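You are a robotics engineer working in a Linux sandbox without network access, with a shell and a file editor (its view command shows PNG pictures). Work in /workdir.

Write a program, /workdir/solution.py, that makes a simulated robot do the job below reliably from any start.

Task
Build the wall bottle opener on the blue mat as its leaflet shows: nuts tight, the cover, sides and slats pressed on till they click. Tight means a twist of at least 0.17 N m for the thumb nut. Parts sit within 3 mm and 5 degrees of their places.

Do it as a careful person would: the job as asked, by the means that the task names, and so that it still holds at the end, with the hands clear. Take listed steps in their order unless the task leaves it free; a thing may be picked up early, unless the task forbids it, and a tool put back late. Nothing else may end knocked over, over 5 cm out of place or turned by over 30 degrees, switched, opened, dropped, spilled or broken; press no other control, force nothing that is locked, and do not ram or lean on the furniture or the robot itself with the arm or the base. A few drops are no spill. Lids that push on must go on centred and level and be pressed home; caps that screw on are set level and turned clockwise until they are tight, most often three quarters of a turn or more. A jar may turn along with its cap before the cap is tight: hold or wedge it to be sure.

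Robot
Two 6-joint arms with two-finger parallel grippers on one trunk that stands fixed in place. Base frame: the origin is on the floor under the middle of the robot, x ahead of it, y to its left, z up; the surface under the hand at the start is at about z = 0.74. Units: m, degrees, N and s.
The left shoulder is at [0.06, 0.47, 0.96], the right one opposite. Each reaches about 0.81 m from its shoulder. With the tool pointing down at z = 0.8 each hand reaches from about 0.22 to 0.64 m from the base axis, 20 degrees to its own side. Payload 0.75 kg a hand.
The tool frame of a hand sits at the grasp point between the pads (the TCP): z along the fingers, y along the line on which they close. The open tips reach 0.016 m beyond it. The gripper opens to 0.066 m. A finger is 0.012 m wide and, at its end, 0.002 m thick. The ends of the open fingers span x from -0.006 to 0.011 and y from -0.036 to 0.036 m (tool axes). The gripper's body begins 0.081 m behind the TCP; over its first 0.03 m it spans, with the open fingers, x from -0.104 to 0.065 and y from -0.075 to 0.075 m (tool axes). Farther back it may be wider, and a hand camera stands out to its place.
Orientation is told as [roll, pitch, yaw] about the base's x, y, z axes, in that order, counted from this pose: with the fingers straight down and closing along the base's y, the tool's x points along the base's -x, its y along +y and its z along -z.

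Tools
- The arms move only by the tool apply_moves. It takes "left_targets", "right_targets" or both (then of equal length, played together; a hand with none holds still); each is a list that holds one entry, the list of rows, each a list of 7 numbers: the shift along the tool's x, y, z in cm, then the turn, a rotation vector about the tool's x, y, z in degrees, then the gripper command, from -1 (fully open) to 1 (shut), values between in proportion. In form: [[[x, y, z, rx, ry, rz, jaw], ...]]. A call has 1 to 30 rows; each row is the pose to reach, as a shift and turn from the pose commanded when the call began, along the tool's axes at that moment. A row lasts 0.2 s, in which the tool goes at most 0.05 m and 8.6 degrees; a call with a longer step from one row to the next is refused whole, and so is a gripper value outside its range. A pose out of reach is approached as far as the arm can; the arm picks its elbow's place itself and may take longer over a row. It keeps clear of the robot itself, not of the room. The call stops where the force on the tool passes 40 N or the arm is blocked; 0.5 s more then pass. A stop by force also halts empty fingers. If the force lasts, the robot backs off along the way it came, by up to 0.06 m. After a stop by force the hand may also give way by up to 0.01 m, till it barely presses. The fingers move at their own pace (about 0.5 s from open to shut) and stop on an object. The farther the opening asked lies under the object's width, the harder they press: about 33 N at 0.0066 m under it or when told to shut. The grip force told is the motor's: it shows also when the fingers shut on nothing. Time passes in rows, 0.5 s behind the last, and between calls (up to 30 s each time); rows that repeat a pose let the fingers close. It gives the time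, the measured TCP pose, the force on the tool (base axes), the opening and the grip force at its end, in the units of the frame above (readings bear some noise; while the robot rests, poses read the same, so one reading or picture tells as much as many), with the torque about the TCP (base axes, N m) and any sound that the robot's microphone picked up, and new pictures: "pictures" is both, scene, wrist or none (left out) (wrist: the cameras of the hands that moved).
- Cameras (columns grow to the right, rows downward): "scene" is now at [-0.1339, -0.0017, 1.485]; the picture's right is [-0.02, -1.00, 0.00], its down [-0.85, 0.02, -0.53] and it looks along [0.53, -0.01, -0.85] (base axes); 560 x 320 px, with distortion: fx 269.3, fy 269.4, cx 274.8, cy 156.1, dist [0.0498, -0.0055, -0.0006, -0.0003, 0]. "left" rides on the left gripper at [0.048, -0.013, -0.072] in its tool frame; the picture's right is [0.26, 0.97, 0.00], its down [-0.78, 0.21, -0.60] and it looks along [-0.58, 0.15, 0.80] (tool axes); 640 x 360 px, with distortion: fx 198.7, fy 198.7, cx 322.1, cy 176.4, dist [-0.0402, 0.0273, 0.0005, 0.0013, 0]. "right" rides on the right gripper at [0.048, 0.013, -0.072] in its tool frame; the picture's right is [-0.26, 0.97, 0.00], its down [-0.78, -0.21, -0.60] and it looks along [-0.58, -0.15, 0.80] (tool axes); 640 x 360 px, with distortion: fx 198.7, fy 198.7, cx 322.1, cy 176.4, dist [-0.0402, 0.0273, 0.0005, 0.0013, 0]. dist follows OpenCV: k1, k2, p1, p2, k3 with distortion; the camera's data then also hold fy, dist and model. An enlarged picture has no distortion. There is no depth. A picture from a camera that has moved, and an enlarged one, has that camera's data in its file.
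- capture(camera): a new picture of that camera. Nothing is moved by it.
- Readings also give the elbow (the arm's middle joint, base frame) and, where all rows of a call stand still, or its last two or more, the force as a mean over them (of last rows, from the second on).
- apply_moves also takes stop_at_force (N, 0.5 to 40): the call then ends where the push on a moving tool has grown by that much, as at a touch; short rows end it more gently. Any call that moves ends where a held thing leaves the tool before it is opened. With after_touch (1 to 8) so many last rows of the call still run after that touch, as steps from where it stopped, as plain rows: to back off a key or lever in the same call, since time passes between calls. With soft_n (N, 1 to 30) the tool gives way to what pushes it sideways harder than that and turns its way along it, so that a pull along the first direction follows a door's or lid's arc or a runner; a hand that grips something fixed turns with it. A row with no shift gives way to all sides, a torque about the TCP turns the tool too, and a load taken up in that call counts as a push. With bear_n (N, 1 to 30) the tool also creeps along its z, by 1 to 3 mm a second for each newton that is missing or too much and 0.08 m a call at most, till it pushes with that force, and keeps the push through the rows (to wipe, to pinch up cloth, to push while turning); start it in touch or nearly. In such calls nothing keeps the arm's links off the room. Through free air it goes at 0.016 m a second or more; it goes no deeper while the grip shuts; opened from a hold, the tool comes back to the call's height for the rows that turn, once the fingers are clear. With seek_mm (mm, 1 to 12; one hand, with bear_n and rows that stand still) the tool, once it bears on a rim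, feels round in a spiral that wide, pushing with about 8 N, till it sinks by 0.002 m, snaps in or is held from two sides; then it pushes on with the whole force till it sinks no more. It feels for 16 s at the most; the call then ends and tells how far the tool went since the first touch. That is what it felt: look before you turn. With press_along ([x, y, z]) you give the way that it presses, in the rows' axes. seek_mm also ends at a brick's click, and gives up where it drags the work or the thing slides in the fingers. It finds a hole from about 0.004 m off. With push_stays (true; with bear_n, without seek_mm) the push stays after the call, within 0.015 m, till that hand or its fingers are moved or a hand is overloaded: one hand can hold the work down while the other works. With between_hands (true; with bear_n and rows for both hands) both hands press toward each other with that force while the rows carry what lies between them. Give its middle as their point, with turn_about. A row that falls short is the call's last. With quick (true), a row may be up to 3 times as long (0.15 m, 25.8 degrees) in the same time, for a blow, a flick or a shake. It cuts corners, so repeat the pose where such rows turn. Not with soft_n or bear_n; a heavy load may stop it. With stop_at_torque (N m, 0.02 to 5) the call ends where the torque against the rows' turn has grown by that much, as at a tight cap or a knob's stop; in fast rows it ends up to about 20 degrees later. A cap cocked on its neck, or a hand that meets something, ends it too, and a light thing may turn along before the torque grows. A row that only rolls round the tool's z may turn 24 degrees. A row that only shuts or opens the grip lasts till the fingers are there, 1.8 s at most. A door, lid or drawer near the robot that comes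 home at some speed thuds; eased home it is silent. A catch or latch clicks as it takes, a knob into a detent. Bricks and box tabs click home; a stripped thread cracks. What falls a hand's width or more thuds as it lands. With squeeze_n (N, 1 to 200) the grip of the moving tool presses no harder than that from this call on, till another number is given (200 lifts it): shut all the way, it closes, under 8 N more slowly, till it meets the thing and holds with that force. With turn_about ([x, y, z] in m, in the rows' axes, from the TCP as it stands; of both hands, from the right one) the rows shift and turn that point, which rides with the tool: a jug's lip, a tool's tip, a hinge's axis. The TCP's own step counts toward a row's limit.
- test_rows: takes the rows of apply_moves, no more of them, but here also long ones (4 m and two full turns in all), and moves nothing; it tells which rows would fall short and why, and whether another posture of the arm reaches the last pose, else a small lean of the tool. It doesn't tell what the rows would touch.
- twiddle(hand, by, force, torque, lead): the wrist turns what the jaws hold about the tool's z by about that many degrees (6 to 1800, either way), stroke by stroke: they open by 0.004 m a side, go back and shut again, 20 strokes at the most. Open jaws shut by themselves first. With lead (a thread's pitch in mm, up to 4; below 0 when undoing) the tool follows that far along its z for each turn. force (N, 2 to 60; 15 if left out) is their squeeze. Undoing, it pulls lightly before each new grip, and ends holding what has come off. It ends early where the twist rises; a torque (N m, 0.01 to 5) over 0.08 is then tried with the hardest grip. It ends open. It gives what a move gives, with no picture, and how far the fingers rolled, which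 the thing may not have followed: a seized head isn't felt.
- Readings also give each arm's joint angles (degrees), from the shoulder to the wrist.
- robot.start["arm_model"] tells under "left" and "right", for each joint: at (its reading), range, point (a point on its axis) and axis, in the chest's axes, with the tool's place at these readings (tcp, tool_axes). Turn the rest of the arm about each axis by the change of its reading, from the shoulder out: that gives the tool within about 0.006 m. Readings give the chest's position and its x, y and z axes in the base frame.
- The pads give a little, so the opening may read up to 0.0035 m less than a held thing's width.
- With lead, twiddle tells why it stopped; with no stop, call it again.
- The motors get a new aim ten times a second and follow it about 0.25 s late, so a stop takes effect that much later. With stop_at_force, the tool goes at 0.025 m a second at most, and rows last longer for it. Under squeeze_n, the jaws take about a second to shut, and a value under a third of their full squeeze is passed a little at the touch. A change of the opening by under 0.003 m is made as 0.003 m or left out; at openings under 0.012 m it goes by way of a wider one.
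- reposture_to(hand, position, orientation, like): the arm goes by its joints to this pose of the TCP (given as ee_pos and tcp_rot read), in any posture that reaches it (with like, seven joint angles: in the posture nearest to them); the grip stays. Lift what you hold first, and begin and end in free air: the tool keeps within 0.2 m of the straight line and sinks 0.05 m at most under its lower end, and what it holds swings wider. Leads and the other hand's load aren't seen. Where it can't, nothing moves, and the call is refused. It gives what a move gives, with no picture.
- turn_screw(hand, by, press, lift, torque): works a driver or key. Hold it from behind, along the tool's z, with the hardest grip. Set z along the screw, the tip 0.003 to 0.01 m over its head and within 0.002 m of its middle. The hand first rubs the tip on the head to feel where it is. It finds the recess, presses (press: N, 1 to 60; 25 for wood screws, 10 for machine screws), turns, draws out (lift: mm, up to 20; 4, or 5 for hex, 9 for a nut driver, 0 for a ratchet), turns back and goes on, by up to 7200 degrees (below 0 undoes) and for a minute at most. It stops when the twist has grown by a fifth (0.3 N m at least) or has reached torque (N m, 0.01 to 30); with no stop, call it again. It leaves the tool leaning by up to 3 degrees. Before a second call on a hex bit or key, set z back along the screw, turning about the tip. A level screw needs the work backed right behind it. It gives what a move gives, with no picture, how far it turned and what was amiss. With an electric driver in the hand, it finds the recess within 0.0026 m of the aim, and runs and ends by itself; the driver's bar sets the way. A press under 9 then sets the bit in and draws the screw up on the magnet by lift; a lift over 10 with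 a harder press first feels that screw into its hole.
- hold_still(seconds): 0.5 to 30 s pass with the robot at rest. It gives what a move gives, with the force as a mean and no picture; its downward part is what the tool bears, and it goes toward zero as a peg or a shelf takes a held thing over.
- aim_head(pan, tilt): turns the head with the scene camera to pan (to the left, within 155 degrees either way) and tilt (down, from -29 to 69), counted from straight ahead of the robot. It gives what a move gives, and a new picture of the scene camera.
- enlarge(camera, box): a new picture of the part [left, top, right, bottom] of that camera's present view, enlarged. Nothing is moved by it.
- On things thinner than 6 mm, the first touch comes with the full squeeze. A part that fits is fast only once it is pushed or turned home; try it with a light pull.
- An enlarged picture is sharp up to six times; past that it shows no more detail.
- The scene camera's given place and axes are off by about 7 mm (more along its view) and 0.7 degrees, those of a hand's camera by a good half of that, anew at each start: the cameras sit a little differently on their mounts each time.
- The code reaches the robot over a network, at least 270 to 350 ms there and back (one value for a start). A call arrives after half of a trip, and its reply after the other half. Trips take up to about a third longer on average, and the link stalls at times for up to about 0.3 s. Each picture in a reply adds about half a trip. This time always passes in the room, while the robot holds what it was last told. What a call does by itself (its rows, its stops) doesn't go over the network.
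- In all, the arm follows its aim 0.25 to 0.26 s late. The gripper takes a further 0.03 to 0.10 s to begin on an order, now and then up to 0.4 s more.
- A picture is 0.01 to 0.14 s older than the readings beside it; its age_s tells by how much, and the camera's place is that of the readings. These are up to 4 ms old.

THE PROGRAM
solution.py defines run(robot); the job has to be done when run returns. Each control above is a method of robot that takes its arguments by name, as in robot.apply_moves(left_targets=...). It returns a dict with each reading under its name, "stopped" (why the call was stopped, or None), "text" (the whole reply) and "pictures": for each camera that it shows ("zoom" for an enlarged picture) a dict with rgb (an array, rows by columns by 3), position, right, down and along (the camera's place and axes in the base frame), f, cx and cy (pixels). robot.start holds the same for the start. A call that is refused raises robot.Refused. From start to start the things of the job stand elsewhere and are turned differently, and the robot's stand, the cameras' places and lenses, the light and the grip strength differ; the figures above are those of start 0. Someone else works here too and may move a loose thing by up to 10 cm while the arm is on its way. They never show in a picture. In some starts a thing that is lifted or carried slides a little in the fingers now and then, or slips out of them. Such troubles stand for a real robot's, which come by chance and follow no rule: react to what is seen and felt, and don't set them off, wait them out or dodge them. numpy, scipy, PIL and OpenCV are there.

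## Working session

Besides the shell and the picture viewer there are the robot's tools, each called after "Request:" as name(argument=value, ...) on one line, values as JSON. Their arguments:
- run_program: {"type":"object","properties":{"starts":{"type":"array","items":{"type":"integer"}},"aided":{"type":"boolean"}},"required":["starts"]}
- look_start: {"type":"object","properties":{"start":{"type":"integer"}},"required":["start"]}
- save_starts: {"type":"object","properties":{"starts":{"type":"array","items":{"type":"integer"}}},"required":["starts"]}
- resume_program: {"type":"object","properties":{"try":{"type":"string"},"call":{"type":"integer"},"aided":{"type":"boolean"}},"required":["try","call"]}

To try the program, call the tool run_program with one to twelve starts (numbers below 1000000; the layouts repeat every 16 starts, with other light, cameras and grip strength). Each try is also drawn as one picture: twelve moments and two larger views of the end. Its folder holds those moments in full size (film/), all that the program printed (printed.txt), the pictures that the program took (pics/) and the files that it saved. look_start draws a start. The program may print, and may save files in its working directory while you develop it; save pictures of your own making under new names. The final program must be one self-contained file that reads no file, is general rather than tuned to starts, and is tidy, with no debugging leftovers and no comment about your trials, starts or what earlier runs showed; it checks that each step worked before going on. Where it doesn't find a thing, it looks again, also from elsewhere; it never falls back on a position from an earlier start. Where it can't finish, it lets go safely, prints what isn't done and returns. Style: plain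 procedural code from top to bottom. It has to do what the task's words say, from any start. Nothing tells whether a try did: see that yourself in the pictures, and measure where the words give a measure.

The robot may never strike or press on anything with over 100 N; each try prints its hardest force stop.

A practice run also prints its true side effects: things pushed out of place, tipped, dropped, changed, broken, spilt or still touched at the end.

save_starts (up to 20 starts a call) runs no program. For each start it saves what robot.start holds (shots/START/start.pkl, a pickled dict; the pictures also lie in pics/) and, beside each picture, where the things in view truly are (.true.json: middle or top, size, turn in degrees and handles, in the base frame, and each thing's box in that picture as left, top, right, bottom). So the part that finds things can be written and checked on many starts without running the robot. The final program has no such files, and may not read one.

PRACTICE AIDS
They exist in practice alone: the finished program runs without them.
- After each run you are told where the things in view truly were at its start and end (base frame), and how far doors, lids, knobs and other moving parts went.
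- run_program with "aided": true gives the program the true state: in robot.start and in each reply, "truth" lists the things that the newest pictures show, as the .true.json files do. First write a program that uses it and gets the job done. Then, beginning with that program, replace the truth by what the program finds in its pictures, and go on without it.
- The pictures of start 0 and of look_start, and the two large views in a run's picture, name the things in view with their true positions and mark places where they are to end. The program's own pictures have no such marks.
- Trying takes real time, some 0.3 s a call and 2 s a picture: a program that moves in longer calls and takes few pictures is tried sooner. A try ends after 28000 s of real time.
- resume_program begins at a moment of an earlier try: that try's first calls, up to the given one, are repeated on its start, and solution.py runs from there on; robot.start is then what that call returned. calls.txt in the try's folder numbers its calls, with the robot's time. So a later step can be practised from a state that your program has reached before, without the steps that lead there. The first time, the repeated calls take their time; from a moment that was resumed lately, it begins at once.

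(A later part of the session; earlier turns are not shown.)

Request:
run_program(starts=[176,177,178,179,180,181,182,183,184,185,186,187])

```text
start 176: the program ran to its end; ended at 1196 s after 675 calls; force stops 0; side effects: none; picture: runs/049_start176/film.png
truly, at the start (base frame, m): back board middle [0.535, 0.04, 0.766], turned -90.0 degrees; pale plinth middle [0.32, 0.185, 0.757], turned -90.0 degrees; cast opener middle [0.394, 0.184, 0.762], turned -89.0 degrees; crate bottom middle [0.413, 0.04, 0.771], turned -90.0 degrees; magnet slug middle [0.259, 0.128, 0.75], turned -24.0 degrees; thumb nut middle [0.631, 0.213, 0.75], turned -102.0 degrees; crate side middle [0.313, 0.04, 0.777], turned -90.0 degrees; crate slat middle [0.358, -0.044, 0.757], turned -86.0 degrees; thumb nut middle [0.525, 0.255, 0.75], turned -102.0 degrees; crate side middle [0.363, 0.04, 0.777], turned -90.0 degrees; crate slat middle [0.36, -0.14, 0.757], turned -90.0 degrees; magnet cover middle [0.601, -0.193, 0.753], turned 38.0 degrees; end panel middle [0.505, 0.305, 0.874], turned 0.0 degrees; end panel middle [0.505, 0.368, 0.874], turned 0.0 degrees; long divider middle [0.335, 0.408, 0.786], turned -90.0 degrees; short divider middle [0.505, 0.433, 0.781], turned 0.0 degrees
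truly, at the end (base frame, m): back board middle [0.531, 0.041, 0.766], turned -88.0 degrees; pale plinth middle [0.528, 0.131, 0.767], turned 92.0 degrees; cast opener middle [0.528, 0.132, 0.782], turned -87.0 degrees; crate bottom middle [0.536, -0.106, 0.778], turned -178.0 degrees; magnet slug middle [0.531, 0.025, 0.772], turned 77.0 degrees; thumb nut middle [0.529, 0.086, 0.787], turned 164.0 degrees; crate side middle [0.578, -0.065, 0.783], turned -88.0 degrees; crate slat middle [0.537, -0.095, 0.809], turned -88.0 degrees; thumb nut middle [0.526, 0.176, 0.787], turned -154.0 degrees; crate side middle [0.492, -0.068, 0.783], turned -88.0 degrees; crate slat middle [0.534, -0.038, 0.809], turned -88.0 degrees; magnet cover middle [0.532, 0.025, 0.775], turned 85.0 degrees; long divider middle [0.335, 0.408, 0.786], turned -90.0 degrees; end panel middle [0.505, 0.368, 0.874], turned 0.0 degrees; end panel middle [0.505, 0.305, 0.874], turned 0.0 degrees; short divider middle [0.505, 0.433, 0.781], turned 0.0 degrees
The bottle opener is built.

start 177: the program ran to its end; ended at 1306 s after 742 calls; force stops 0; side effects: none; picture: runs/049_start177/film.png
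truly, at the start (base frame, m): back board middle [0.535, 0.14, 0.766], turned -90.0 degrees; pale plinth middle [0.32, 0.285, 0.757], turned -90.0 degrees; cast opener middle [0.391, 0.263, 0.762], turned -87.0 degrees; crate bottom middle [0.413, 0.14, 0.771], turned -90.0 degrees; magnet slug middle [0.406, -0.085, 0.75], turned -113.0 degrees; thumb nut middle [0.491, 0.343, 0.75], turned 98.0 degrees; crate side middle [0.313, 0.14, 0.777], turned -90.0 degrees; crate slat middle [0.358, 0.018, 0.757], turned -90.0 degrees; thumb nut middle [0.56, 0.352, 0.75], turned 90.0 degrees; crate side middle [0.363, 0.14, 0.777], turned -90.0 degrees; crate slat middle [0.363, -0.035, 0.757], turned -90.0 degrees; magnet cover middle [0.538, -0.087, 0.753], turned -105.0 degrees; end panel middle [0.505, 0.404, 0.874], turned 0.0 degrees; end panel middle [0.505, 0.468, 0.874], turned 0.0 degrees; long divider middle [0.335, 0.507, 0.786], turned -90.0 degrees; short divider middle [0.505, 0.533, 0.781], turned 0.0 degrees
truly, at the end (base frame, m): back board middle [0.537, 0.14, 0.766], turned -88.0 degrees; pale plinth middle [0.534, 0.231, 0.767], turned 91.0 degrees; cast opener middle [0.534, 0.23, 0.782], turned -89.0 degrees; thumb nut middle [0.535, 0.185, 0.787], turned -46.0 degrees; crate side middle [0.497, 0.031, 0.783], turned -88.0 degrees; crate slat middle [0.541, 0.003, 0.809], turned -88.0 degrees; thumb nut middle [0.532, 0.275, 0.787], turned 12.0 degrees; crate side middle [0.583, 0.034, 0.783], turned -88.0 degrees; crate slat middle [0.539, 0.061, 0.809], turned -88.0 degrees; magnet cover middle [0.537, 0.124, 0.775], turned -15.0 degrees; long divider middle [0.335, 0.507, 0.786], turned -90.0 degrees; end panel middle [0.505, 0.404, 0.874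], turned 0.0 degrees; end panel middle [0.505, 0.468, 0.874], turned 0.0 degrees; short divider middle [0.505, 0.533, 0.781], turned 0.0 degrees; short divider middle [0.505, 0.593, 0.781], turned 0.0 degrees
The bottle opener is built.

start 178: the program ran to its end; ended at 1358 s after 823 calls; force stops 0; side effects: none; picture: runs/049_start178/film.png
truly, at the start (base frame, m): back board middle [0.585, 0.04, 0.766], turned -90.0 degrees; pale plinth middle [0.37, 0.185, 0.757], turned -90.0 degrees; cast opener middle [0.467, 0.163, 0.762], turned -55.0 degrees; crate bottom middle [0.463, 0.04, 0.771], turned -90.0 degrees; magnet slug middle [0.613, -0.174, 0.75], turned 7.0 degrees; thumb nut middle [0.501, 0.043, 0.75], turned 69.0 degrees; crate side middle [0.363, 0.04, 0.777], turned -90.0 degrees; crate slat middle [0.412, -0.079, 0.757], turned -97.0 degrees; thumb nut middle [0.508, 0.255, 0.75], turned -148.0 degrees; crate side middle [0.413, 0.04, 0.777], turned -90.0 degrees; crate slat middle [0.412, -0.135, 0.757], turned -90.0 degrees; magnet cover middle [0.673, -0.207, 0.753], turned -135.0 degrees; end panel middle [0.555, 0.304, 0.874], turned 0.0 degrees; end panel middle [0.555, 0.368, 0.874], turned 0.0 degrees; long divider middle [0.385, 0.407, 0.786], turned -90.0 degrees; short divider middle [0.555, 0.433, 0.781], turned 0.0 degrees
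truly, at the end (base frame, m): back board middle [0.585, 0.041, 0.766], turned -90.0 degrees; pale plinth middle [0.585, 0.13, 0.767], turned -90.0 degrees; cast opener middle [0.585, 0.131, 0.782], turned -90.0 degrees; crate bottom middle [0.585, -0.106, 0.778], turned 180.0 degrees; thumb nut middle [0.585, 0.176, 0.787], turned 19.0 degrees; crate side middle [0.628, -0.068, 0.783], turned -90.0 degrees; crate slat middle [0.585, -0.038, 0.809], turned -90.0 degrees; thumb nut middle [0.585, 0.086, 0.787], turned 67.0 degrees; crate side middle [0.542, -0.067, 0.783], turned -90.0 degrees; crate slat middle [0.585, -0.096, 0.809], turned -90.0 degrees; magnet cover middle [0.585, 0.025, 0.775], turned -96.0 degrees; long divider middle [0.385, 0.407, 0.786], turned -90.0 degrees; end panel middle [0.555, 0.368, 0.874], turned 0.0 degrees; end panel middle [0.555, 0.304, 0.874], turned 0.0 degrees; short divider middle [0.555, 0.433, 0.781], turned 0.0 degrees; handle bar middle [0.345, 0.698, 0.761], turned -90.0 degrees
The bottle opener is built.

start 179: the program ran to its end; ended at 1271 s after 679 calls; force stops 0; side effects: none; picture: runs/049_start179/film.png
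truly, at the start (base frame, m): back board middle [0.535, 0.04, 0.766], turned -90.0 degrees; pale plinth middle [0.32, 0.185, 0.757], turned -90.0 degrees; cast opener middle [0.394, 0.166, 0.762], turned -85.0 degrees; crate bottom middle [0.413, 0.04, 0.771], turned -90.0 degrees; magnet slug middle [0.34, -0.203, 0.75], turned -97.0 degrees; thumb nut middle [0.479, 0.263, 0.75], turned -179.0 degrees; crate side middle [0.313, 0.04, 0.777], turned -90.0 degrees; crate slat middle [0.363, -0.057, 0.757], turned -93.0 degrees; thumb nut middle [0.59, 0.263, 0.75], turned -146.0 degrees; crate side middle [0.363, 0.04, 0.777], turned -90.0 degrees; crate slat middle [0.362, -0.138, 0.757], turned -90.0 degrees; magnet cover middle [0.482, -0.2, 0.753], turned 166.0 degrees; end panel middle [0.505, 0.305, 0.874], turned 0.0 degrees; end panel middle [0.505, 0.368, 0.874], turned 0.0 degrees; long divider middle [0.335, 0.408, 0.786], turned -90.0 degrees; short divider middle [0.505, 0.433, 0.781], turned 0.0 degrees
truly, at the end (base frame, m): back board middle [0.536, 0.042, 0.766], turned -91.0 degrees; pale plinth middle [0.539, 0.132, 0.767], turned 89.0 degrees; cast opener middle [0.538, 0.132, 0.782], turned -91.0 degrees; crate bottom middle [0.534, -0.105, 0.778], turned 179.0 degrees; thumb nut middle [0.537, 0.087, 0.787], turned 11.0 degrees; crate side middle [0.491, -0.065, 0.783], turned -91.0 degrees; crate slat middle [0.535, -0.037, 0.809], turned -91.0 degrees; thumb nut middle [0.539, 0.177, 0.787], turned 136.0 degrees; crate side middle [0.577, -0.067, 0.783], turned -91.0 degrees; crate slat middle [0.534, -0.095, 0.809], turned -91.0 degrees; magnet cover middle [0.536, 0.026, 0.775], turned 126.0 degrees; long divider middle [0.335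, 0.408, 0.786], turned -90.0 degrees; end panel middle [0.505, 0.368, 0.874], turned 0.0 degrees; end panel middle [0.505, 0.305, 0.874], turned 0.0 degrees; short divider middle [0.505, 0.433, 0.781], turned 0.0 degrees; short divider middle [0.505, 0.493, 0.781], turned 0.0 degrees
The bottle opener is built.

start 180: the program ran to its end; ended at 1415 s after 758 calls; force stops 0; side effects: none; picture: runs/049_start180/film.png
truly, at the start (base frame, m): back board middle [0.571, -0.033, 0.766], turned -93.0 degrees; pale plinth middle [0.37, 0.135, 0.757], turned -90.0 degrees; cast opener middle [0.453, 0.135, 0.762], turned -90.0 degrees; crate bottom middle [0.463, -0.01, 0.771], turned -90.0 degrees; magnet slug middle [0.423, -0.243, 0.75], turned -46.0 degrees; thumb nut middle [0.52, 0.181, 0.75], turned 158.0 degrees; crate side middle [0.363, -0.01, 0.777], turned -90.0 degrees; crate slat middle [0.413, -0.101, 0.757], turned -84.0 degrees; thumb nut middle [0.661, 0.188, 0.75], turned -49.0 degrees; crate side middle [0.413, -0.01, 0.777], turned -90.0 degrees; crate slat middle [0.413, -0.185, 0.757], turned -90.0 degrees; magnet cover middle [0.561, -0.251, 0.753], turned -58.0 degrees; end panel middle [0.555, 0.255, 0.874], turned 0.0 degrees; long divider middle [0.385, 0.358, 0.786], turned -90.0 degrees; end panel middle [0.555, 0.318, 0.874], turned 0.0 degrees; short divider middle [0.555, 0.383, 0.781], turned 0.0 degrees
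truly, at the end (base frame, m): back board middle [0.577, -0.009, 0.766], turned -87.0 degrees; pale plinth middle [0.572, 0.081, 0.767], turned -87.0 degrees; cast opener middle [0.572, 0.081, 0.782], turned -87.0 degrees; crate bottom middle [0.584, -0.155, 0.778], turned -177.0 degrees; thumb nut middle [0.574, 0.036, 0.787], turned -25.0 degrees; crate side middle [0.539, -0.119, 0.783], turned -88.0 degrees; crate slat middle [0.584, -0.145, 0.809], turned -87.0 degrees; thumb nut middle [0.57, 0.126, 0.787], turned -133.0 degrees; crate side middle [0.625, -0.114, 0.783], turned -87.0 degrees; crate slat middle [0.581, -0.087, 0.809], turned -87.0 degrees; magnet cover middle [0.578, -0.025, 0.775], turned 0.0 degrees; long divider middle [0.385, 0.358, 0.786], turned -90.0 degrees; handle bar middle [0.345, 0.648, 0.761], turned -90.0 degrees; end panel middle [0.555, 0.318, 0.874], turned 0.0 degrees; top rail middle [0.4, 0.648, 0.757], turned -90.0 degrees; end panel middle [0.555, 0.255, 0.874], turned 0.0 degrees
The bottle opener is built.

start 181: the program ran to its end; ended at 1351 s after 743 calls; force stops 0; side effects: none; picture: runs/049_start181/film.png
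truly, at the start (base frame, m): back board middle [0.585, 0.14, 0.766], turned -90.0 degrees; pale plinth middle [0.37, 0.285, 0.757], turned -90.0 degrees; cast opener middle [0.44, 0.283, 0.762], turned -91.0 degrees; crate bottom middle [0.463, 0.14, 0.771], turned -90.0 degrees; magnet slug middle [0.324, 0.1, 0.75], turned 155.0 degrees; thumb nut middle [0.54, 0.354, 0.75], turned 86.0 degrees; crate side middle [0.363, 0.14, 0.777], turned -90.0 degrees; crate slat middle [0.413, 0.029, 0.757], turned -86.0 degrees; thumb nut middle [0.656, 0.35, 0.75], turned 89.0 degrees; crate side middle [0.413, 0.14, 0.777], turned -90.0 degrees; crate slat middle [0.413, -0.035, 0.757], turned -90.0 degrees; magnet cover middle [0.516, -0.097, 0.753], turned -53.0 degrees; end panel middle [0.555, 0.405, 0.874], turned 0.0 degrees; end panel middle [0.555, 0.468, 0.874], turned 0.0 degrees; long divider middle [0.385, 0.508, 0.786], turned -90.0 degrees; short divider middle [0.555, 0.533, 0.781], turned 0.0 degrees
truly, at the end (base frame, m): back board middle [0.584, 0.141, 0.766], turned -90.0 degrees; pale plinth middle [0.584, 0.231, 0.767], turned 91.0 degrees; cast opener middle [0.583, 0.231, 0.782], turned -89.0 degrees; thumb nut middle [0.584, 0.186, 0.787], turned -60.0 degrees; crate side middle [0.542, 0.033, 0.783], turned -89.0 degrees; crate slat middle [0.585, 0.004, 0.809], turned -89.0 degrees; thumb nut middle [0.583, 0.276, 0.787], turned 30.0 degrees; crate side middle [0.628, 0.033, 0.783], turned -90.0 degrees; crate slat middle [0.585, 0.062, 0.809], turned -90.0 degrees; magnet cover middle [0.584, 0.125, 0.775], turned 28.0 degrees; long divider middle [0.385, 0.508, 0.786], turned -90.0 degrees; end panel middle [0.555, 0.405, 0.874],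 turned 0.0 degrees; end panel middle [0.555, 0.468, 0.874], turned 0.0 degrees; short divider middle [0.555, 0.533, 0.781], turned 0.0 degrees; short divider middle [0.555, 0.593, 0.781], turned 0.0 degrees
The bottle opener is built.

start 182: the program ran to its end; ended at 1183 s after 698 calls; force stops 0; side effects: none; picture: runs/049_start182/film.png
truly, at the start (base frame, m): back board middle [0.535, 0.04, 0.766], turned -90.0 degrees; pale plinth middle [0.32, 0.185, 0.757], turned -90.0 degrees; cast opener middle [0.397, 0.186, 0.762], turned -90.0 degrees; crate bottom middle [0.413, 0.04, 0.771], turned -90.0 degrees; magnet slug middle [0.274, -0.068, 0.75], turned -101.0 degrees; thumb nut middle [0.551, 0.249, 0.75], turned 125.0 degrees; crate side middle [0.313, 0.04, 0.777], turned -90.0 degrees; crate slat middle [0.363, -0.065, 0.757], turned -90.0 degrees; thumb nut middle [0.453, 0.105, 0.751], turned 7.0 degrees; crate side middle [0.363, 0.04, 0.777], turned -90.0 degrees; crate slat middle [0.358, -0.126, 0.757], turned -91.0 degrees; magnet cover middle [0.571, -0.213, 0.753], turned -80.0 degrees; end panel middle [0.505, 0.304, 0.874], turned 0.0 degrees; end panel middle [0.505, 0.368, 0.874], turned 0.0 degrees; long divider middle [0.335, 0.407, 0.786], turned -90.0 degrees; short divider middle [0.505, 0.433, 0.781], turned 0.0 degrees
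truly, at the end (base frame, m): back board middle [0.534, 0.042, 0.766], turned -90.0 degrees; pale plinth middle [0.535, 0.132, 0.767], turned 90.0 degrees; cast opener middle [0.534, 0.132, 0.782], turned -90.0 degrees; crate bottom middle [0.533, -0.105, 0.778], turned 179.0 degrees; thumb nut middle [0.535, 0.177, 0.787], turned 69.0 degrees; crate side middle [0.49, -0.066, 0.783], turned -91.0 degrees; crate slat middle [0.533, -0.037, 0.809], turned -91.0 degrees; thumb nut middle [0.534, 0.087, 0.787], turned -79.0 degrees; crate side middle [0.576, -0.067, 0.783], turned -91.0 degrees; crate slat middle [0.533, -0.095, 0.809], turned -91.0 degrees; magnet cover middle [0.534, 0.026, 0.775], turned -33.0 degrees; long divider middle [0.335, 0.407, 0.786], turned -90.0 degrees; end panel middle [0.505, 0.368, 0.874], turned 0.0 degrees; end panel middle [0.505, 0.304, 0.874], turned 0.0 degrees; short divider middle [0.505, 0.433, 0.781], turned 0.0 degrees; short divider middle [0.505, 0.493, 0.781], turned 0.0 degrees
The bottle opener is built.

start 183: the program ran to its end; ended at 1412 s after 760 calls; force stops 1, the hardest at 40 N; side effects: none; picture: runs/049_start183/film.png
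truly, at the start (base frame, m): back board middle [0.585, 0.09, 0.766], turned -90.0 degrees; pale plinth middle [0.37, 0.235, 0.757], turned -90.0 degrees; cast opener middle [0.453, 0.235, 0.762], turned -90.0 degrees; crate bottom middle [0.463, 0.09, 0.771], turned -90.0 degrees; magnet slug middle [0.544, -0.113, 0.75], turned -148.0 degrees; thumb nut middle [0.423, 0.324, 0.75], turned 100.0 degrees; crate side middle [0.363, 0.09, 0.777], turned -90.0 degrees; crate slat middle [0.412, -0.003, 0.757], turned -89.0 degrees; thumb nut middle [0.514, 0.292, 0.75], turned 165.0 degrees; crate side middle [0.413, 0.09, 0.777], turned -90.0 degrees; crate slat middle [0.411, -0.09, 0.757], turned -91.0 degrees; magnet cover middle [0.617, -0.149, 0.753], turned -79.0 degrees; end panel middle [0.555, 0.354, 0.874], turned 0.0 degrees; end panel middle [0.555, 0.418, 0.874], turned 0.0 degrees; long divider middle [0.385, 0.457, 0.786], turned -90.0 degrees; short divider middle [0.555, 0.483, 0.781], turned 0.0 degrees
truly, at the end (base frame, m): back board middle [0.582, 0.089, 0.766], turned -91.0 degrees; pale plinth middle [0.583, 0.179, 0.767], turned 90.0 degrees; cast opener middle [0.583, 0.179, 0.782], turned -90.0 degrees; thumb nut middle [0.583, 0.134, 0.787], turned -87.0 degrees; crate side middle [0.624, -0.019, 0.783], turned -91.0 degrees; crate slat middle [0.582, 0.01, 0.809], turned -90.0 degrees; thumb nut middle [0.584, 0.224, 0.787], turned 129.0 degrees; crate side middle [0.538, -0.018, 0.783], turned -91.0 degrees; crate slat middle [0.581, -0.048, 0.809], turned -90.0 degrees; magnet cover middle [0.582, 0.073, 0.775], turned 34.0 degrees; long divider middle [0.385, 0.457, 0.786], turned -90.0 degrees; end panel middle [0.555, 0.418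, 0.874], turned 0.0 degrees; end panel middle [0.555, 0.354, 0.874], turned 0.0 degrees; short divider middle [0.555, 0.483, 0.781], turned 0.0 degrees; short divider middle [0.555, 0.543, 0.781], turned 0.0 degrees
The bottle opener is built.

start 184: the program ran to its end; ended at 1237 s after 657 calls; force stops 0; side effects: none; picture: runs/049_start184/film.png
truly, at the start (base frame, m): back board middle [0.535, 0.14, 0.766], turned -90.0 degrees; pale plinth middle [0.32, 0.285, 0.757], turned -90.0 degrees; cast opener middle [0.388, 0.266, 0.762], turned -85.0 degrees; crate bottom middle [0.413, 0.14, 0.771], turned -90.0 degrees; magnet slug middle [0.51, -0.077, 0.75], turned -80.0 degrees; thumb nut middle [0.265, 0.128, 0.75], turned -154.0 degrees; crate side middle [0.313, 0.14, 0.777], turned -90.0 degrees; crate slat middle [0.363, 0.023, 0.757], turned -85.0 degrees; thumb nut middle [0.575, 0.356, 0.75], turned 55.0 degrees; crate side middle [0.363, 0.14, 0.777], turned -90.0 degrees; crate slat middle [0.359, -0.044, 0.757], turned -88.0 degrees; magnet cover middle [0.574, -0.09, 0.753], turned 66.0 degrees; end panel middle [0.505, 0.405, 0.874], turned 0.0 degrees; end panel middle [0.505, 0.468, 0.874], turned 0.0 degrees; long divider middle [0.335, 0.508, 0.786], turned -90.0 degrees; short divider middle [0.505, 0.533, 0.781], turned 0.0 degrees
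truly, at the end (base frame, m): back board middle [0.535, 0.142, 0.766], turned -90.0 degrees; pale plinth middle [0.535, 0.232, 0.767], turned 89.0 degrees; cast opener middle [0.535, 0.232, 0.782], turned -90.0 degrees; thumb nut middle [0.535, 0.187, 0.787], turned -72.0 degrees; crate side middle [0.491, 0.034, 0.783], turned 90.0 degrees; crate slat middle [0.534, 0.005, 0.809], turned -90.0 degrees; thumb nut middle [0.535, 0.277, 0.787], turned -25.0 degrees; crate side middle [0.577, 0.033, 0.783], turned -90.0 degrees; crate slat middle [0.534, 0.063, 0.809], turned -90.0 degrees; magnet cover middle [0.535, 0.126, 0.775], turned 139.0 degrees; long divider middle [0.335, 0.508, 0.786], turned -90.0 degrees; end panel middle [0.505, 0.405, 0.874], turned 0.0 degrees; end panel middle [0.505, 0.468, 0.874], turned 0.0 degrees; short divider middle [0.505, 0.533, 0.781], turned 0.0 degrees; short divider middle [0.505, 0.593, 0.781], turned 0.0 degrees
The bottle opener is built.

start 185: the program ran to its end; ended at 1590 s after 895 calls; force stops 0; side effects: none; picture: runs/049_start185/film.png
truly, at the start (base frame, m): back board middle [0.585, 0.09, 0.766], turned -90.0 degrees; pale plinth middle [0.37, 0.235, 0.757], turned -90.0 degrees; cast opener middle [0.446, 0.218, 0.762], turned -87.0 degrees; crate bottom middle [0.463, 0.09, 0.771], turned -90.0 degrees; magnet slug middle [0.497, -0.157, 0.75], turned 18.0 degrees; thumb nut middle [0.544, 0.294, 0.75], turned -139.0 degrees; crate side middle [0.363, 0.09, 0.777], turned -90.0 degrees; crate slat middle [0.41, 0.001, 0.757], turned -81.0 degrees; thumb nut middle [0.69, 0.277, 0.75], turned -130.0 degrees; crate side middle [0.413, 0.09, 0.777], turned -90.0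 degrees; crate slat middle [0.411, -0.08, 0.757], turned -85.0 degrees; magnet cover middle [0.681, -0.135, 0.753], turned -115.0 degrees; end panel middle [0.555, 0.354, 0.874], turned 0.0 degrees; long divider middle [0.385, 0.457, 0.786], turned -90.0 degrees; end panel middle [0.555, 0.418, 0.874], turned 0.0 degrees
truly, at the end (base frame, m): back board middle [0.583, 0.092, 0.766], turned -91.0 degrees; pale plinth middle [0.585, 0.183, 0.767], turned 89.0 degrees; cast opener middle [0.585, 0.183, 0.782], turned -91.0 degrees; thumb nut middle [0.584, 0.137, 0.787], turned 67.0 degrees; crate side middle [0.624, -0.016, 0.783], turned -91.0 degrees; crate slat middle [0.58, -0.045, 0.809], turned -92.0 degrees; thumb nut middle [0.586, 0.227, 0.787], turned -155.0 degrees; crate side middle [0.538, -0.015, 0.783], turned -91.0 degrees; crate slat middle [0.581, 0.013, 0.809], turned -91.0 degrees; magnet cover middle [0.583, 0.076, 0.775], turned -18.0 degrees; long divider middle [0.385, 0.457, 0.786], turned -90.0 degrees; end panel middle [0.555, 0.418, 0.874], turned 0.0 degrees; end panel middle [0.555, 0.354, 0.874], turned 0.0 degrees; short divider middle [0.555, 0.483, 0.781], turned 0.0 degrees; short divider middle [0.555, 0.543, 0.781], turned 0.0 degrees; handle bar middle [0.345, 0.748, 0.761], turned -90.0 degrees
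The bottle opener is built.

start 186: the program ran to its end; ended at 1587 s after 849 calls; force stops 0; side effects: none; picture: runs/049_start186/film.png
truly, at the start (base frame, m): back board middle [0.542, 0.032, 0.766], turned 96.0 degrees; pale plinth middle [0.32, 0.185, 0.757], turned -90.0 degrees; cast opener middle [0.403, 0.185, 0.762], turned -90.0 degrees; crate bottom middle [0.413, 0.04, 0.771], turned -90.0 degrees; magnet slug middle [0.362, -0.198, 0.75], turned -90.0 degrees; thumb nut middle [0.533, 0.255, 0.75], turned 91.0 degrees; crate side middle [0.313, 0.04, 0.777], turned -90.0 degrees; crate slat middle [0.362, -0.059, 0.757], turned -92.0 degrees; thumb nut middle [0.584, 0.249, 0.75], turned -9.0 degrees; crate side middle [0.363, 0.04, 0.777], turned -90.0 degrees; crate slat middle [0.359, -0.137, 0.757], turned -94.0 degrees; magnet cover middle [0.592, -0.193, 0.753], turned 177.0 degrees; end panel middle [0.505, 0.305, 0.874], turned 0.0 degrees; end panel middle [0.505, 0.368, 0.874], turned 0.0 degrees; long divider middle [0.335, 0.408, 0.786], turned -90.0 degrees; short divider middle [0.505, 0.433, 0.781], turned 0.0 degrees
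truly, at the end (base frame, m): back board middle [0.54, 0.043, 0.766], turned 92.0 degrees; pale plinth middle [0.544, -0.047, 0.767], turned -88.0 degrees; cast opener middle [0.544, -0.047, 0.782], turned 92.0 degrees; crate bottom middle [0.537, 0.19, 0.778], turned 2.0 degrees; thumb nut middle [0.544, -0.092, 0.787], turned -144.0 degrees; crate side middle [0.494, 0.15, 0.783], turned -88.0 degrees; crate slat middle [0.536, 0.18, 0.809], turned -88.0 degrees; thumb nut middle [0.542, -0.002, 0.787], turned -125.0 degrees; crate side middle [0.58, 0.152, 0.783], turned -88.0 degrees; crate slat middle [0.538, 0.122, 0.809], turned 91.0 degrees; magnet cover middle [0.54, 0.059, 0.775], turned 173.0 degrees; long divider middle [0.335, 0.408, 0.786], turned -90.0 degrees; end panel middle [0.505, 0.368, 0.874], turned 0.0 degrees; end panel middle [0.505, 0.305, 0.874], turned 0.0 degrees; short divider middle [0.505, 0.433, 0.781], turned 0.0 degrees; short divider middle [0.505, 0.493, 0.781], turned 0.0 degrees
The bottle opener is built.

start 187: the program ran to its end; ended at 1265 s after 707 calls; force stops 0; side effects: none; picture: runs/049_start187/film.png
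truly, at the start (base frame, m): back board middle [0.535, 0.14, 0.766], turned -90.0 degrees; pale plinth middle [0.32, 0.285, 0.757], turned -90.0 degrees; cast opener middle [0.384, 0.267, 0.762], turned -91.0 degrees; crate bottom middle [0.413, 0.14, 0.771], turned -90.0 degrees; magnet slug middle [0.591, -0.093, 0.75], turned -132.0 degrees; thumb nut middle [0.647, 0.33, 0.75], turned -170.0 degrees; crate side middle [0.313, 0.14, 0.777], turned -90.0 degrees; crate slat middle [0.363, 0.055, 0.757], turned -92.0 degrees; thumb nut middle [0.545, 0.362, 0.75], turned 158.0 degrees; crate side middle [0.363, 0.14, 0.777], turned -90.0 degrees; crate slat middle [0.367, -0.033, 0.757], turned -90.0 degrees; magnet cover middle [0.535, -0.1, 0.753], turned -133.0 degrees; end panel middle [0.505, 0.404, 0.874], turned 0.0 degrees; end panel middle [0.505, 0.468, 0.874], turned 0.0 degrees; long divider middle [0.335, 0.507, 0.786], turned -90.0 degrees; short divider middle [0.505, 0.533, 0.781], turned 0.0 degrees
truly, at the end (base frame, m): back board middle [0.532, 0.142, 0.766], turned -92.0 degrees; pale plinth middle [0.535, 0.232, 0.767], turned 88.0 degrees; cast opener middle [0.535, 0.232, 0.782], turned -92.0 degrees; crate bottom middle [0.526, -0.005, 0.778], turned -2.0 degrees; thumb nut middle [0.534, 0.187, 0.787], turned 56.0 degrees; crate side middle [0.485, 0.035, 0.783], turned 88.0 degrees; crate slat middle [0.527, 0.005, 0.809], turned -92.0 degrees; thumb nut middle [0.537, 0.276, 0.787], turned 109.0 degrees; crate side middle [0.571, 0.032, 0.783], turned -91.0 degrees; crate slat middle [0.529, 0.063, 0.809], turned -92.0 degrees; magnet cover middle [0.531, 0.126, 0.775], turned -30.0 degrees; long divider middle [0.335, 0.507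, 0.786], turned -90.0 degrees; end panel middle [0.505, 0.404, 0.874], turned 0.0 degrees; end panel middle [0.505, 0.468, 0.874], turned 0.0 degrees; short divider middle [0.505, 0.533, 0.781], turned 0.0 degrees; short divider middle [0.505, 0.593, 0.781], turned 0.0 degrees
The bottle opener is built.
```

```bash
cd /workdir; cmp solution.py final_049.py && echo same; ls runs | grep ^049; export PYTHONPATH=.:$PYTHONPATH OMP_NUM_THREADS=1; cat calls.py | head -50; for d in runs/049_start*; do echo "== $d: $(wc -l < $d/calls.txt) calls"; cat $d/printed.txt | tail -5; done
```

```text
same
049_start176
049_start177
049_start178
049_start179
049_start180
049_start181
049_start182
049_start183
049_start184
049_start185
049_start186
049_start187
import sys,glob,os
d=sys.argv[1];L=[l.split() for l in open(d+'/calls.txt') if l[0].isdigit()]
P=sorted((int(os.path.basename(p).split('_')[0]),os.path.basename(p)[:-4]) for p in glob.glob(d+'/pics/*.png'))[3:]
out=[];k=0;m=0
for l in L:
    n=l[3]
    if n in('capture','enlarge','aim_head'):
        p=P[k][1] if k<len(P) else '?';k+=1
        if n=='enlarge':out[-1]+='z';continue
        out.append(('%dm '%m if m else '')+'#%s@%d:%s '%(l[0],float(l[1]),p.replace('_left','L').replace('_right','R').replace('_scene','S')));m=0
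    elif n=='apply_moves':m+=1
    else:out.append(('%dm '%m if m else '')+n[:4]+' '+' '.join(l[4:]));m=0
print('|'.join(out))
== runs/049_start176: 675 calls
The bottle opener is built.
== runs/049_start177: 742 calls
The bottle opener is built.
== runs/049_start178: 823 calls
The bottle opener is built.
== runs/049_start179: 679 calls
The bottle opener is built.
== runs/049_start180: 758 calls
The bottle opener is built.
== runs/049_start181: 743 calls
The bottle opener is built.
== runs/049_start182: 698 calls
The bottle opener is built.
== runs/049_start183: 760 calls
The bottle opener is built.
== runs/049_start184: 657 calls
The bottle opener is built.
== runs/049_start185: 895 calls
The bottle opener is built.
== runs/049_start186: 849 calls
The bottle opener is built.
== runs/049_start187: 707 calls
The bottle opener is built.
```

```bash
cd /workdir; ls runs/049_start183; head -c 1500 runs/049_start183/calls.txt; echo; grep -n -i -E "force|stopp|left the|thud|slip" runs/049_start183/calls.txt | cut -c1-220 | head -20
```

```text
calls.txt
film
film.png
pics
printed.txt
solution.py
1 1.6 s reposture_to
2 4.0 s reposture_to
3 5.5 s aim_head
4 6.1 s capture
5 6.6 s enlarge
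6 7.3 s enlarge
7 7.8 s enlarge
8 8.3 s enlarge
9 25.8 s apply_moves
10 27.3 s apply_moves
11 27.8 s capture
12 28.3 s enlarge
13 30.2 s apply_moves
14 30.6 s capture
15 31.2 s enlarge
16 33.2 s apply_moves
17 33.6 s capture
18 38.5 s apply_moves
19 39.0 s capture
20 43.1 s apply_moves
21 43.4 s capture
22 48.9 s apply_moves
23 50.3 s apply_moves
24 55.0 s apply_moves
25 56.5 s apply_moves
26 56.9 s capture
27 57.5 s enlarge
28 59.4 s apply_moves
29 59.8 s capture
30 60.4 s enlarge
31 62.4 s apply_moves
32 62.8 s capture
33 66.9 s apply_moves
34 67.3 s capture
35 71.8 s apply_moves
36 72.2 s capture
37 77.8 s apply_moves
38 78.9 s apply_moves
39 84.0 s apply_moves
40 86.1 s apply_moves
41 86.5 s capture
42 87.1 s enlarge
43 89.3 s apply_moves
44 91.0 s apply_moves
45 92.5 s apply_moves
46 94.8 s apply_moves
47 100.3 s apply_moves
48 105.3 s apply_moves
49 108.0 s apply_moves
50 108.5 s capture
51 109.0 s enlarge
52 112.1 s apply_moves
53 113.1 s apply_moves
54 113.5 s capture
55 114.0 s enlarge
56 116.4 s apply_moves
57 118.0 s apply_moves
58 119.5 s apply_moves
59 121.2 s apply_moves
60 123.0 s apply_moves
61 124.6 s apply_moves
62 125.0 s capture
63 125.6 s enlarge
64 127.4 s apply_moves
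65 128.8 s apply_moves
66 131.2 s apply_moves
67 131.6 s capture
68 132.1 s enlarge
69 136.8 s apply_moves
70 137.2 s capture
71 137.8 s enlarge
72 140.1 s apply_moves
73 142.0 s apply_moves
74 143.6 
```

```bash
cd /workdir; export PYTHONPATH=.:$PYTHONPATH OMP_NUM_THREADS=1; for n in 176 177 178 179 180 181 182 183 184 185 186 187; do echo "== $n"; python3 calls.py runs/049_start$n | tr '|' '\n' | grep -n -E "S z|repo|twid|hold" | tr '\n' ';' | cut -c1-1500; echo; done; awk 'NF>4' runs/049_start183/calls.txt | head; ls runs/049_start183/film
```

```text
== 176
1:repo ;2:repo ;4:#4@5:004S zzzz;35:16m repo ;37:4m repo ;51:14m repo ;53:4m repo ;

== 177
1:repo ;2:repo ;4:#4@5:004S zzzz;16:5m repo ;17:3m #52@103:065S zzzz;39:4m repo ;41:10m repo ;54:16m repo ;56:4m repo ;

== 178
1:repo ;2:repo ;4:#4@5:004S zzzz;38:14m repo ;40:4m repo ;57:4m repo ;59:6m repo ;

== 179
1:repo ;2:repo ;4:#4@6:004S zzzz;36:4m repo ;38:4m repo ;52:14m repo ;54:4m repo ;

== 180
1:repo ;2:repo ;4:#4@5:004S zzzz;42:4m repo ;44:4m repo ;64:14m repo ;66:4m repo ;

== 181
1:repo ;2:repo ;4:#4@6:004S zzzz;36:4m repo ;38:12m repo ;51:16m repo ;53:4m repo ;

== 182
1:repo ;2:repo ;4:#4@5:004S zzzz;35:16m repo ;37:4m repo ;51:14m repo ;53:4m repo ;

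== 183
1:repo ;2:repo ;4:#4@6:004S zzzz;36:4m repo ;38:4m repo ;52:14m repo ;54:9m repo ;86:8m repo ;

== 184
1:repo ;2:repo ;4:#4@6:004S zzzz;35:16m repo ;37:4m repo ;50:16m repo ;52:4m repo ;

== 185
1:repo ;2:repo ;4:#4@6:004S zzzz;35:16m repo ;49:14m repo ;51:4m repo ;55:1m #402@767:450S zzzz;

== 186
1:repo ;2:repo ;4:#4@5:004S zzzz;43:4m repo ;45:4m repo ;47:6m repo ;63:14m repo ;65:4m repo ;67:11m repo ;96:2m #699@1328:755S zzzz;

== 187
1:repo ;2:repo ;4:#4@6:004S zzzz;36:4m repo ;38:4m repo ;51:16m repo ;53:4m repo ;

00_0s.png
01_60s.png
02_95s.png
03_155s.png
04_222s.png
05_346s.png
06_483s.png
07_706s.png
08_826s.png
09_1017s.png
10_1187s.png
11_1412s.png
```

```bash
cd /workdir; grep -n "^def " solution.py | sed -n 1,200p | cut -c1-110 | tail -75; sed -n '/^def run(/,$p' solution.py
```

```text
1208:def plan_release(job, part):
1226:def rests(job, part):
1245:def plan_fit(job, part, place, limit):
1262:def plan_clearing(job, parts):
1270:def plan_righting(job, part):
1290:def rim_grasps(job, arm, nut, guesses):
1310:def plan_fetch(job, nut):
1333:def plan_step(job, kind, place):
1365:def best_rest(arm, part, places, obstacles):
1377:def plan_touch(job, point):
1386:def nut_centre(job, nut):
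1390:def plan_stroke(job, nut):
1408:def stretch(arm, first, last):
1415:def plan_way(job, arm, goal):
1461:def enlarged(robot, camera, box):
1465:def overview(job, area):
1480:def hand_pictures(arm, points=None):
1500:def fingers_of(arm):
1504:def measure_fingers(arm):
1523:def grip_doubt(arm, scale):
1530:def sits_well(body):
1534:def rating(body):
1538:def fit_afresh(pictures, body, screens, starts, twists, pivot, least=-np.inf):
1551:def fit_grip(pictures, arm, fingers, screens):
1563:def fit_fallen(pictures, part, screens):
1578:def fit_racked(job, pictures, part, expected, screens):
1586:def fit_propped(pictures, part, expected, screens):
1595:def convincing(body):
1602:def fit_view(job, arm, pictures, fingers, still, target, leeway, first):
1638:def look(job, arm, target=None, close=True):
1704:def travel_to(job, arm, joints):
1712:def go_home(job, arm):
1717:def travel(job, arm, goal):
1722:def go_to_view(job, arm, view):
1733:def missing(job):
1740:def find_missing(job, picture, screens=(), fallen=False):
1751:def look_for_parts(job, arm, fallen=False):
1757:def look_round(job, views, fallen=False):
1764:def stands_there(job, picture, part):
1770:def follow_board(job, picture):
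1790:def survey(job, lost=None):
1804:def get_ready(job):
1831:def squared(grip, kind):
1841:def holds(arm, width):
1845:def let_go(arm):
1852:def take_hold(job, plan):
1882:def pick_up(job, plan):
1893:def seen_well(job, arm):
1898:def carry_to(job, arm, goal):
1904:def put_down(job, arm, rest):
1924:def free_hand(job, arm):
1942:def slide_board(job, plan):
1967:def ease(arm):
1987:def held_at(job, part, offset):
1992:def held_offset(job, arm):
1996:def outward(part):
2001:def stud_view(job, arm, over):
2016:def approach(job, arm):
2030:def feel_for(job, arm, spots, hopping, point=np.zeros(3), tilt=np.eye(3)):
2061:def catch_thread(job, arm):
2072:def lower_onto(job, arm, attempt):
2091:def hook_into(job, arm, attempt):
2121:def push_down(arm, goal, forces=(8, 13, 18, 23, 28, 32)):
2129:def press_on(job, part, top):
2149:def screw_stroke(arm, grips):
2172:def screw_tight(job, nut):
2198:def height_over_place(job, arm, part, lift=0.0):
2209:def in_place(job, arm, part, lift=0.0):
2218:def fit_part(job, arm):
2254:def tighten(job, nut):
2264:def do_step(job, kind, place):
2292:def centre_board(job):
2302:def steps_for(job):
2309:def make_job(robot):
2314:def run(robot):
def run(robot):
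    job = make_job(robot)
    left = list(STEPS)
    try:
        if not get_ready(job):
            print('Nothing is done: the board and the mat were not found.')
            return
        left = steps_for(job)
        while left and do_step(job, *left[0]):
            left.pop(0)
            if len(left) in (3, 0):
                centre_board(job)
    except robot.Refused as refusal:
        print('The robot refused a call:', refusal)
    try:
        for arm in job['arms']:
            if arm['held'] is not None:
                free_hand(job, arm)
            go_home(job, arm)
    except robot.Refused as refusal:
        print('The hands could not be taken clear:', refusal)
    print('Not done: ' + ', '.join(kind for kind, _ in left) if left else 'The bottle opener is built.')
```

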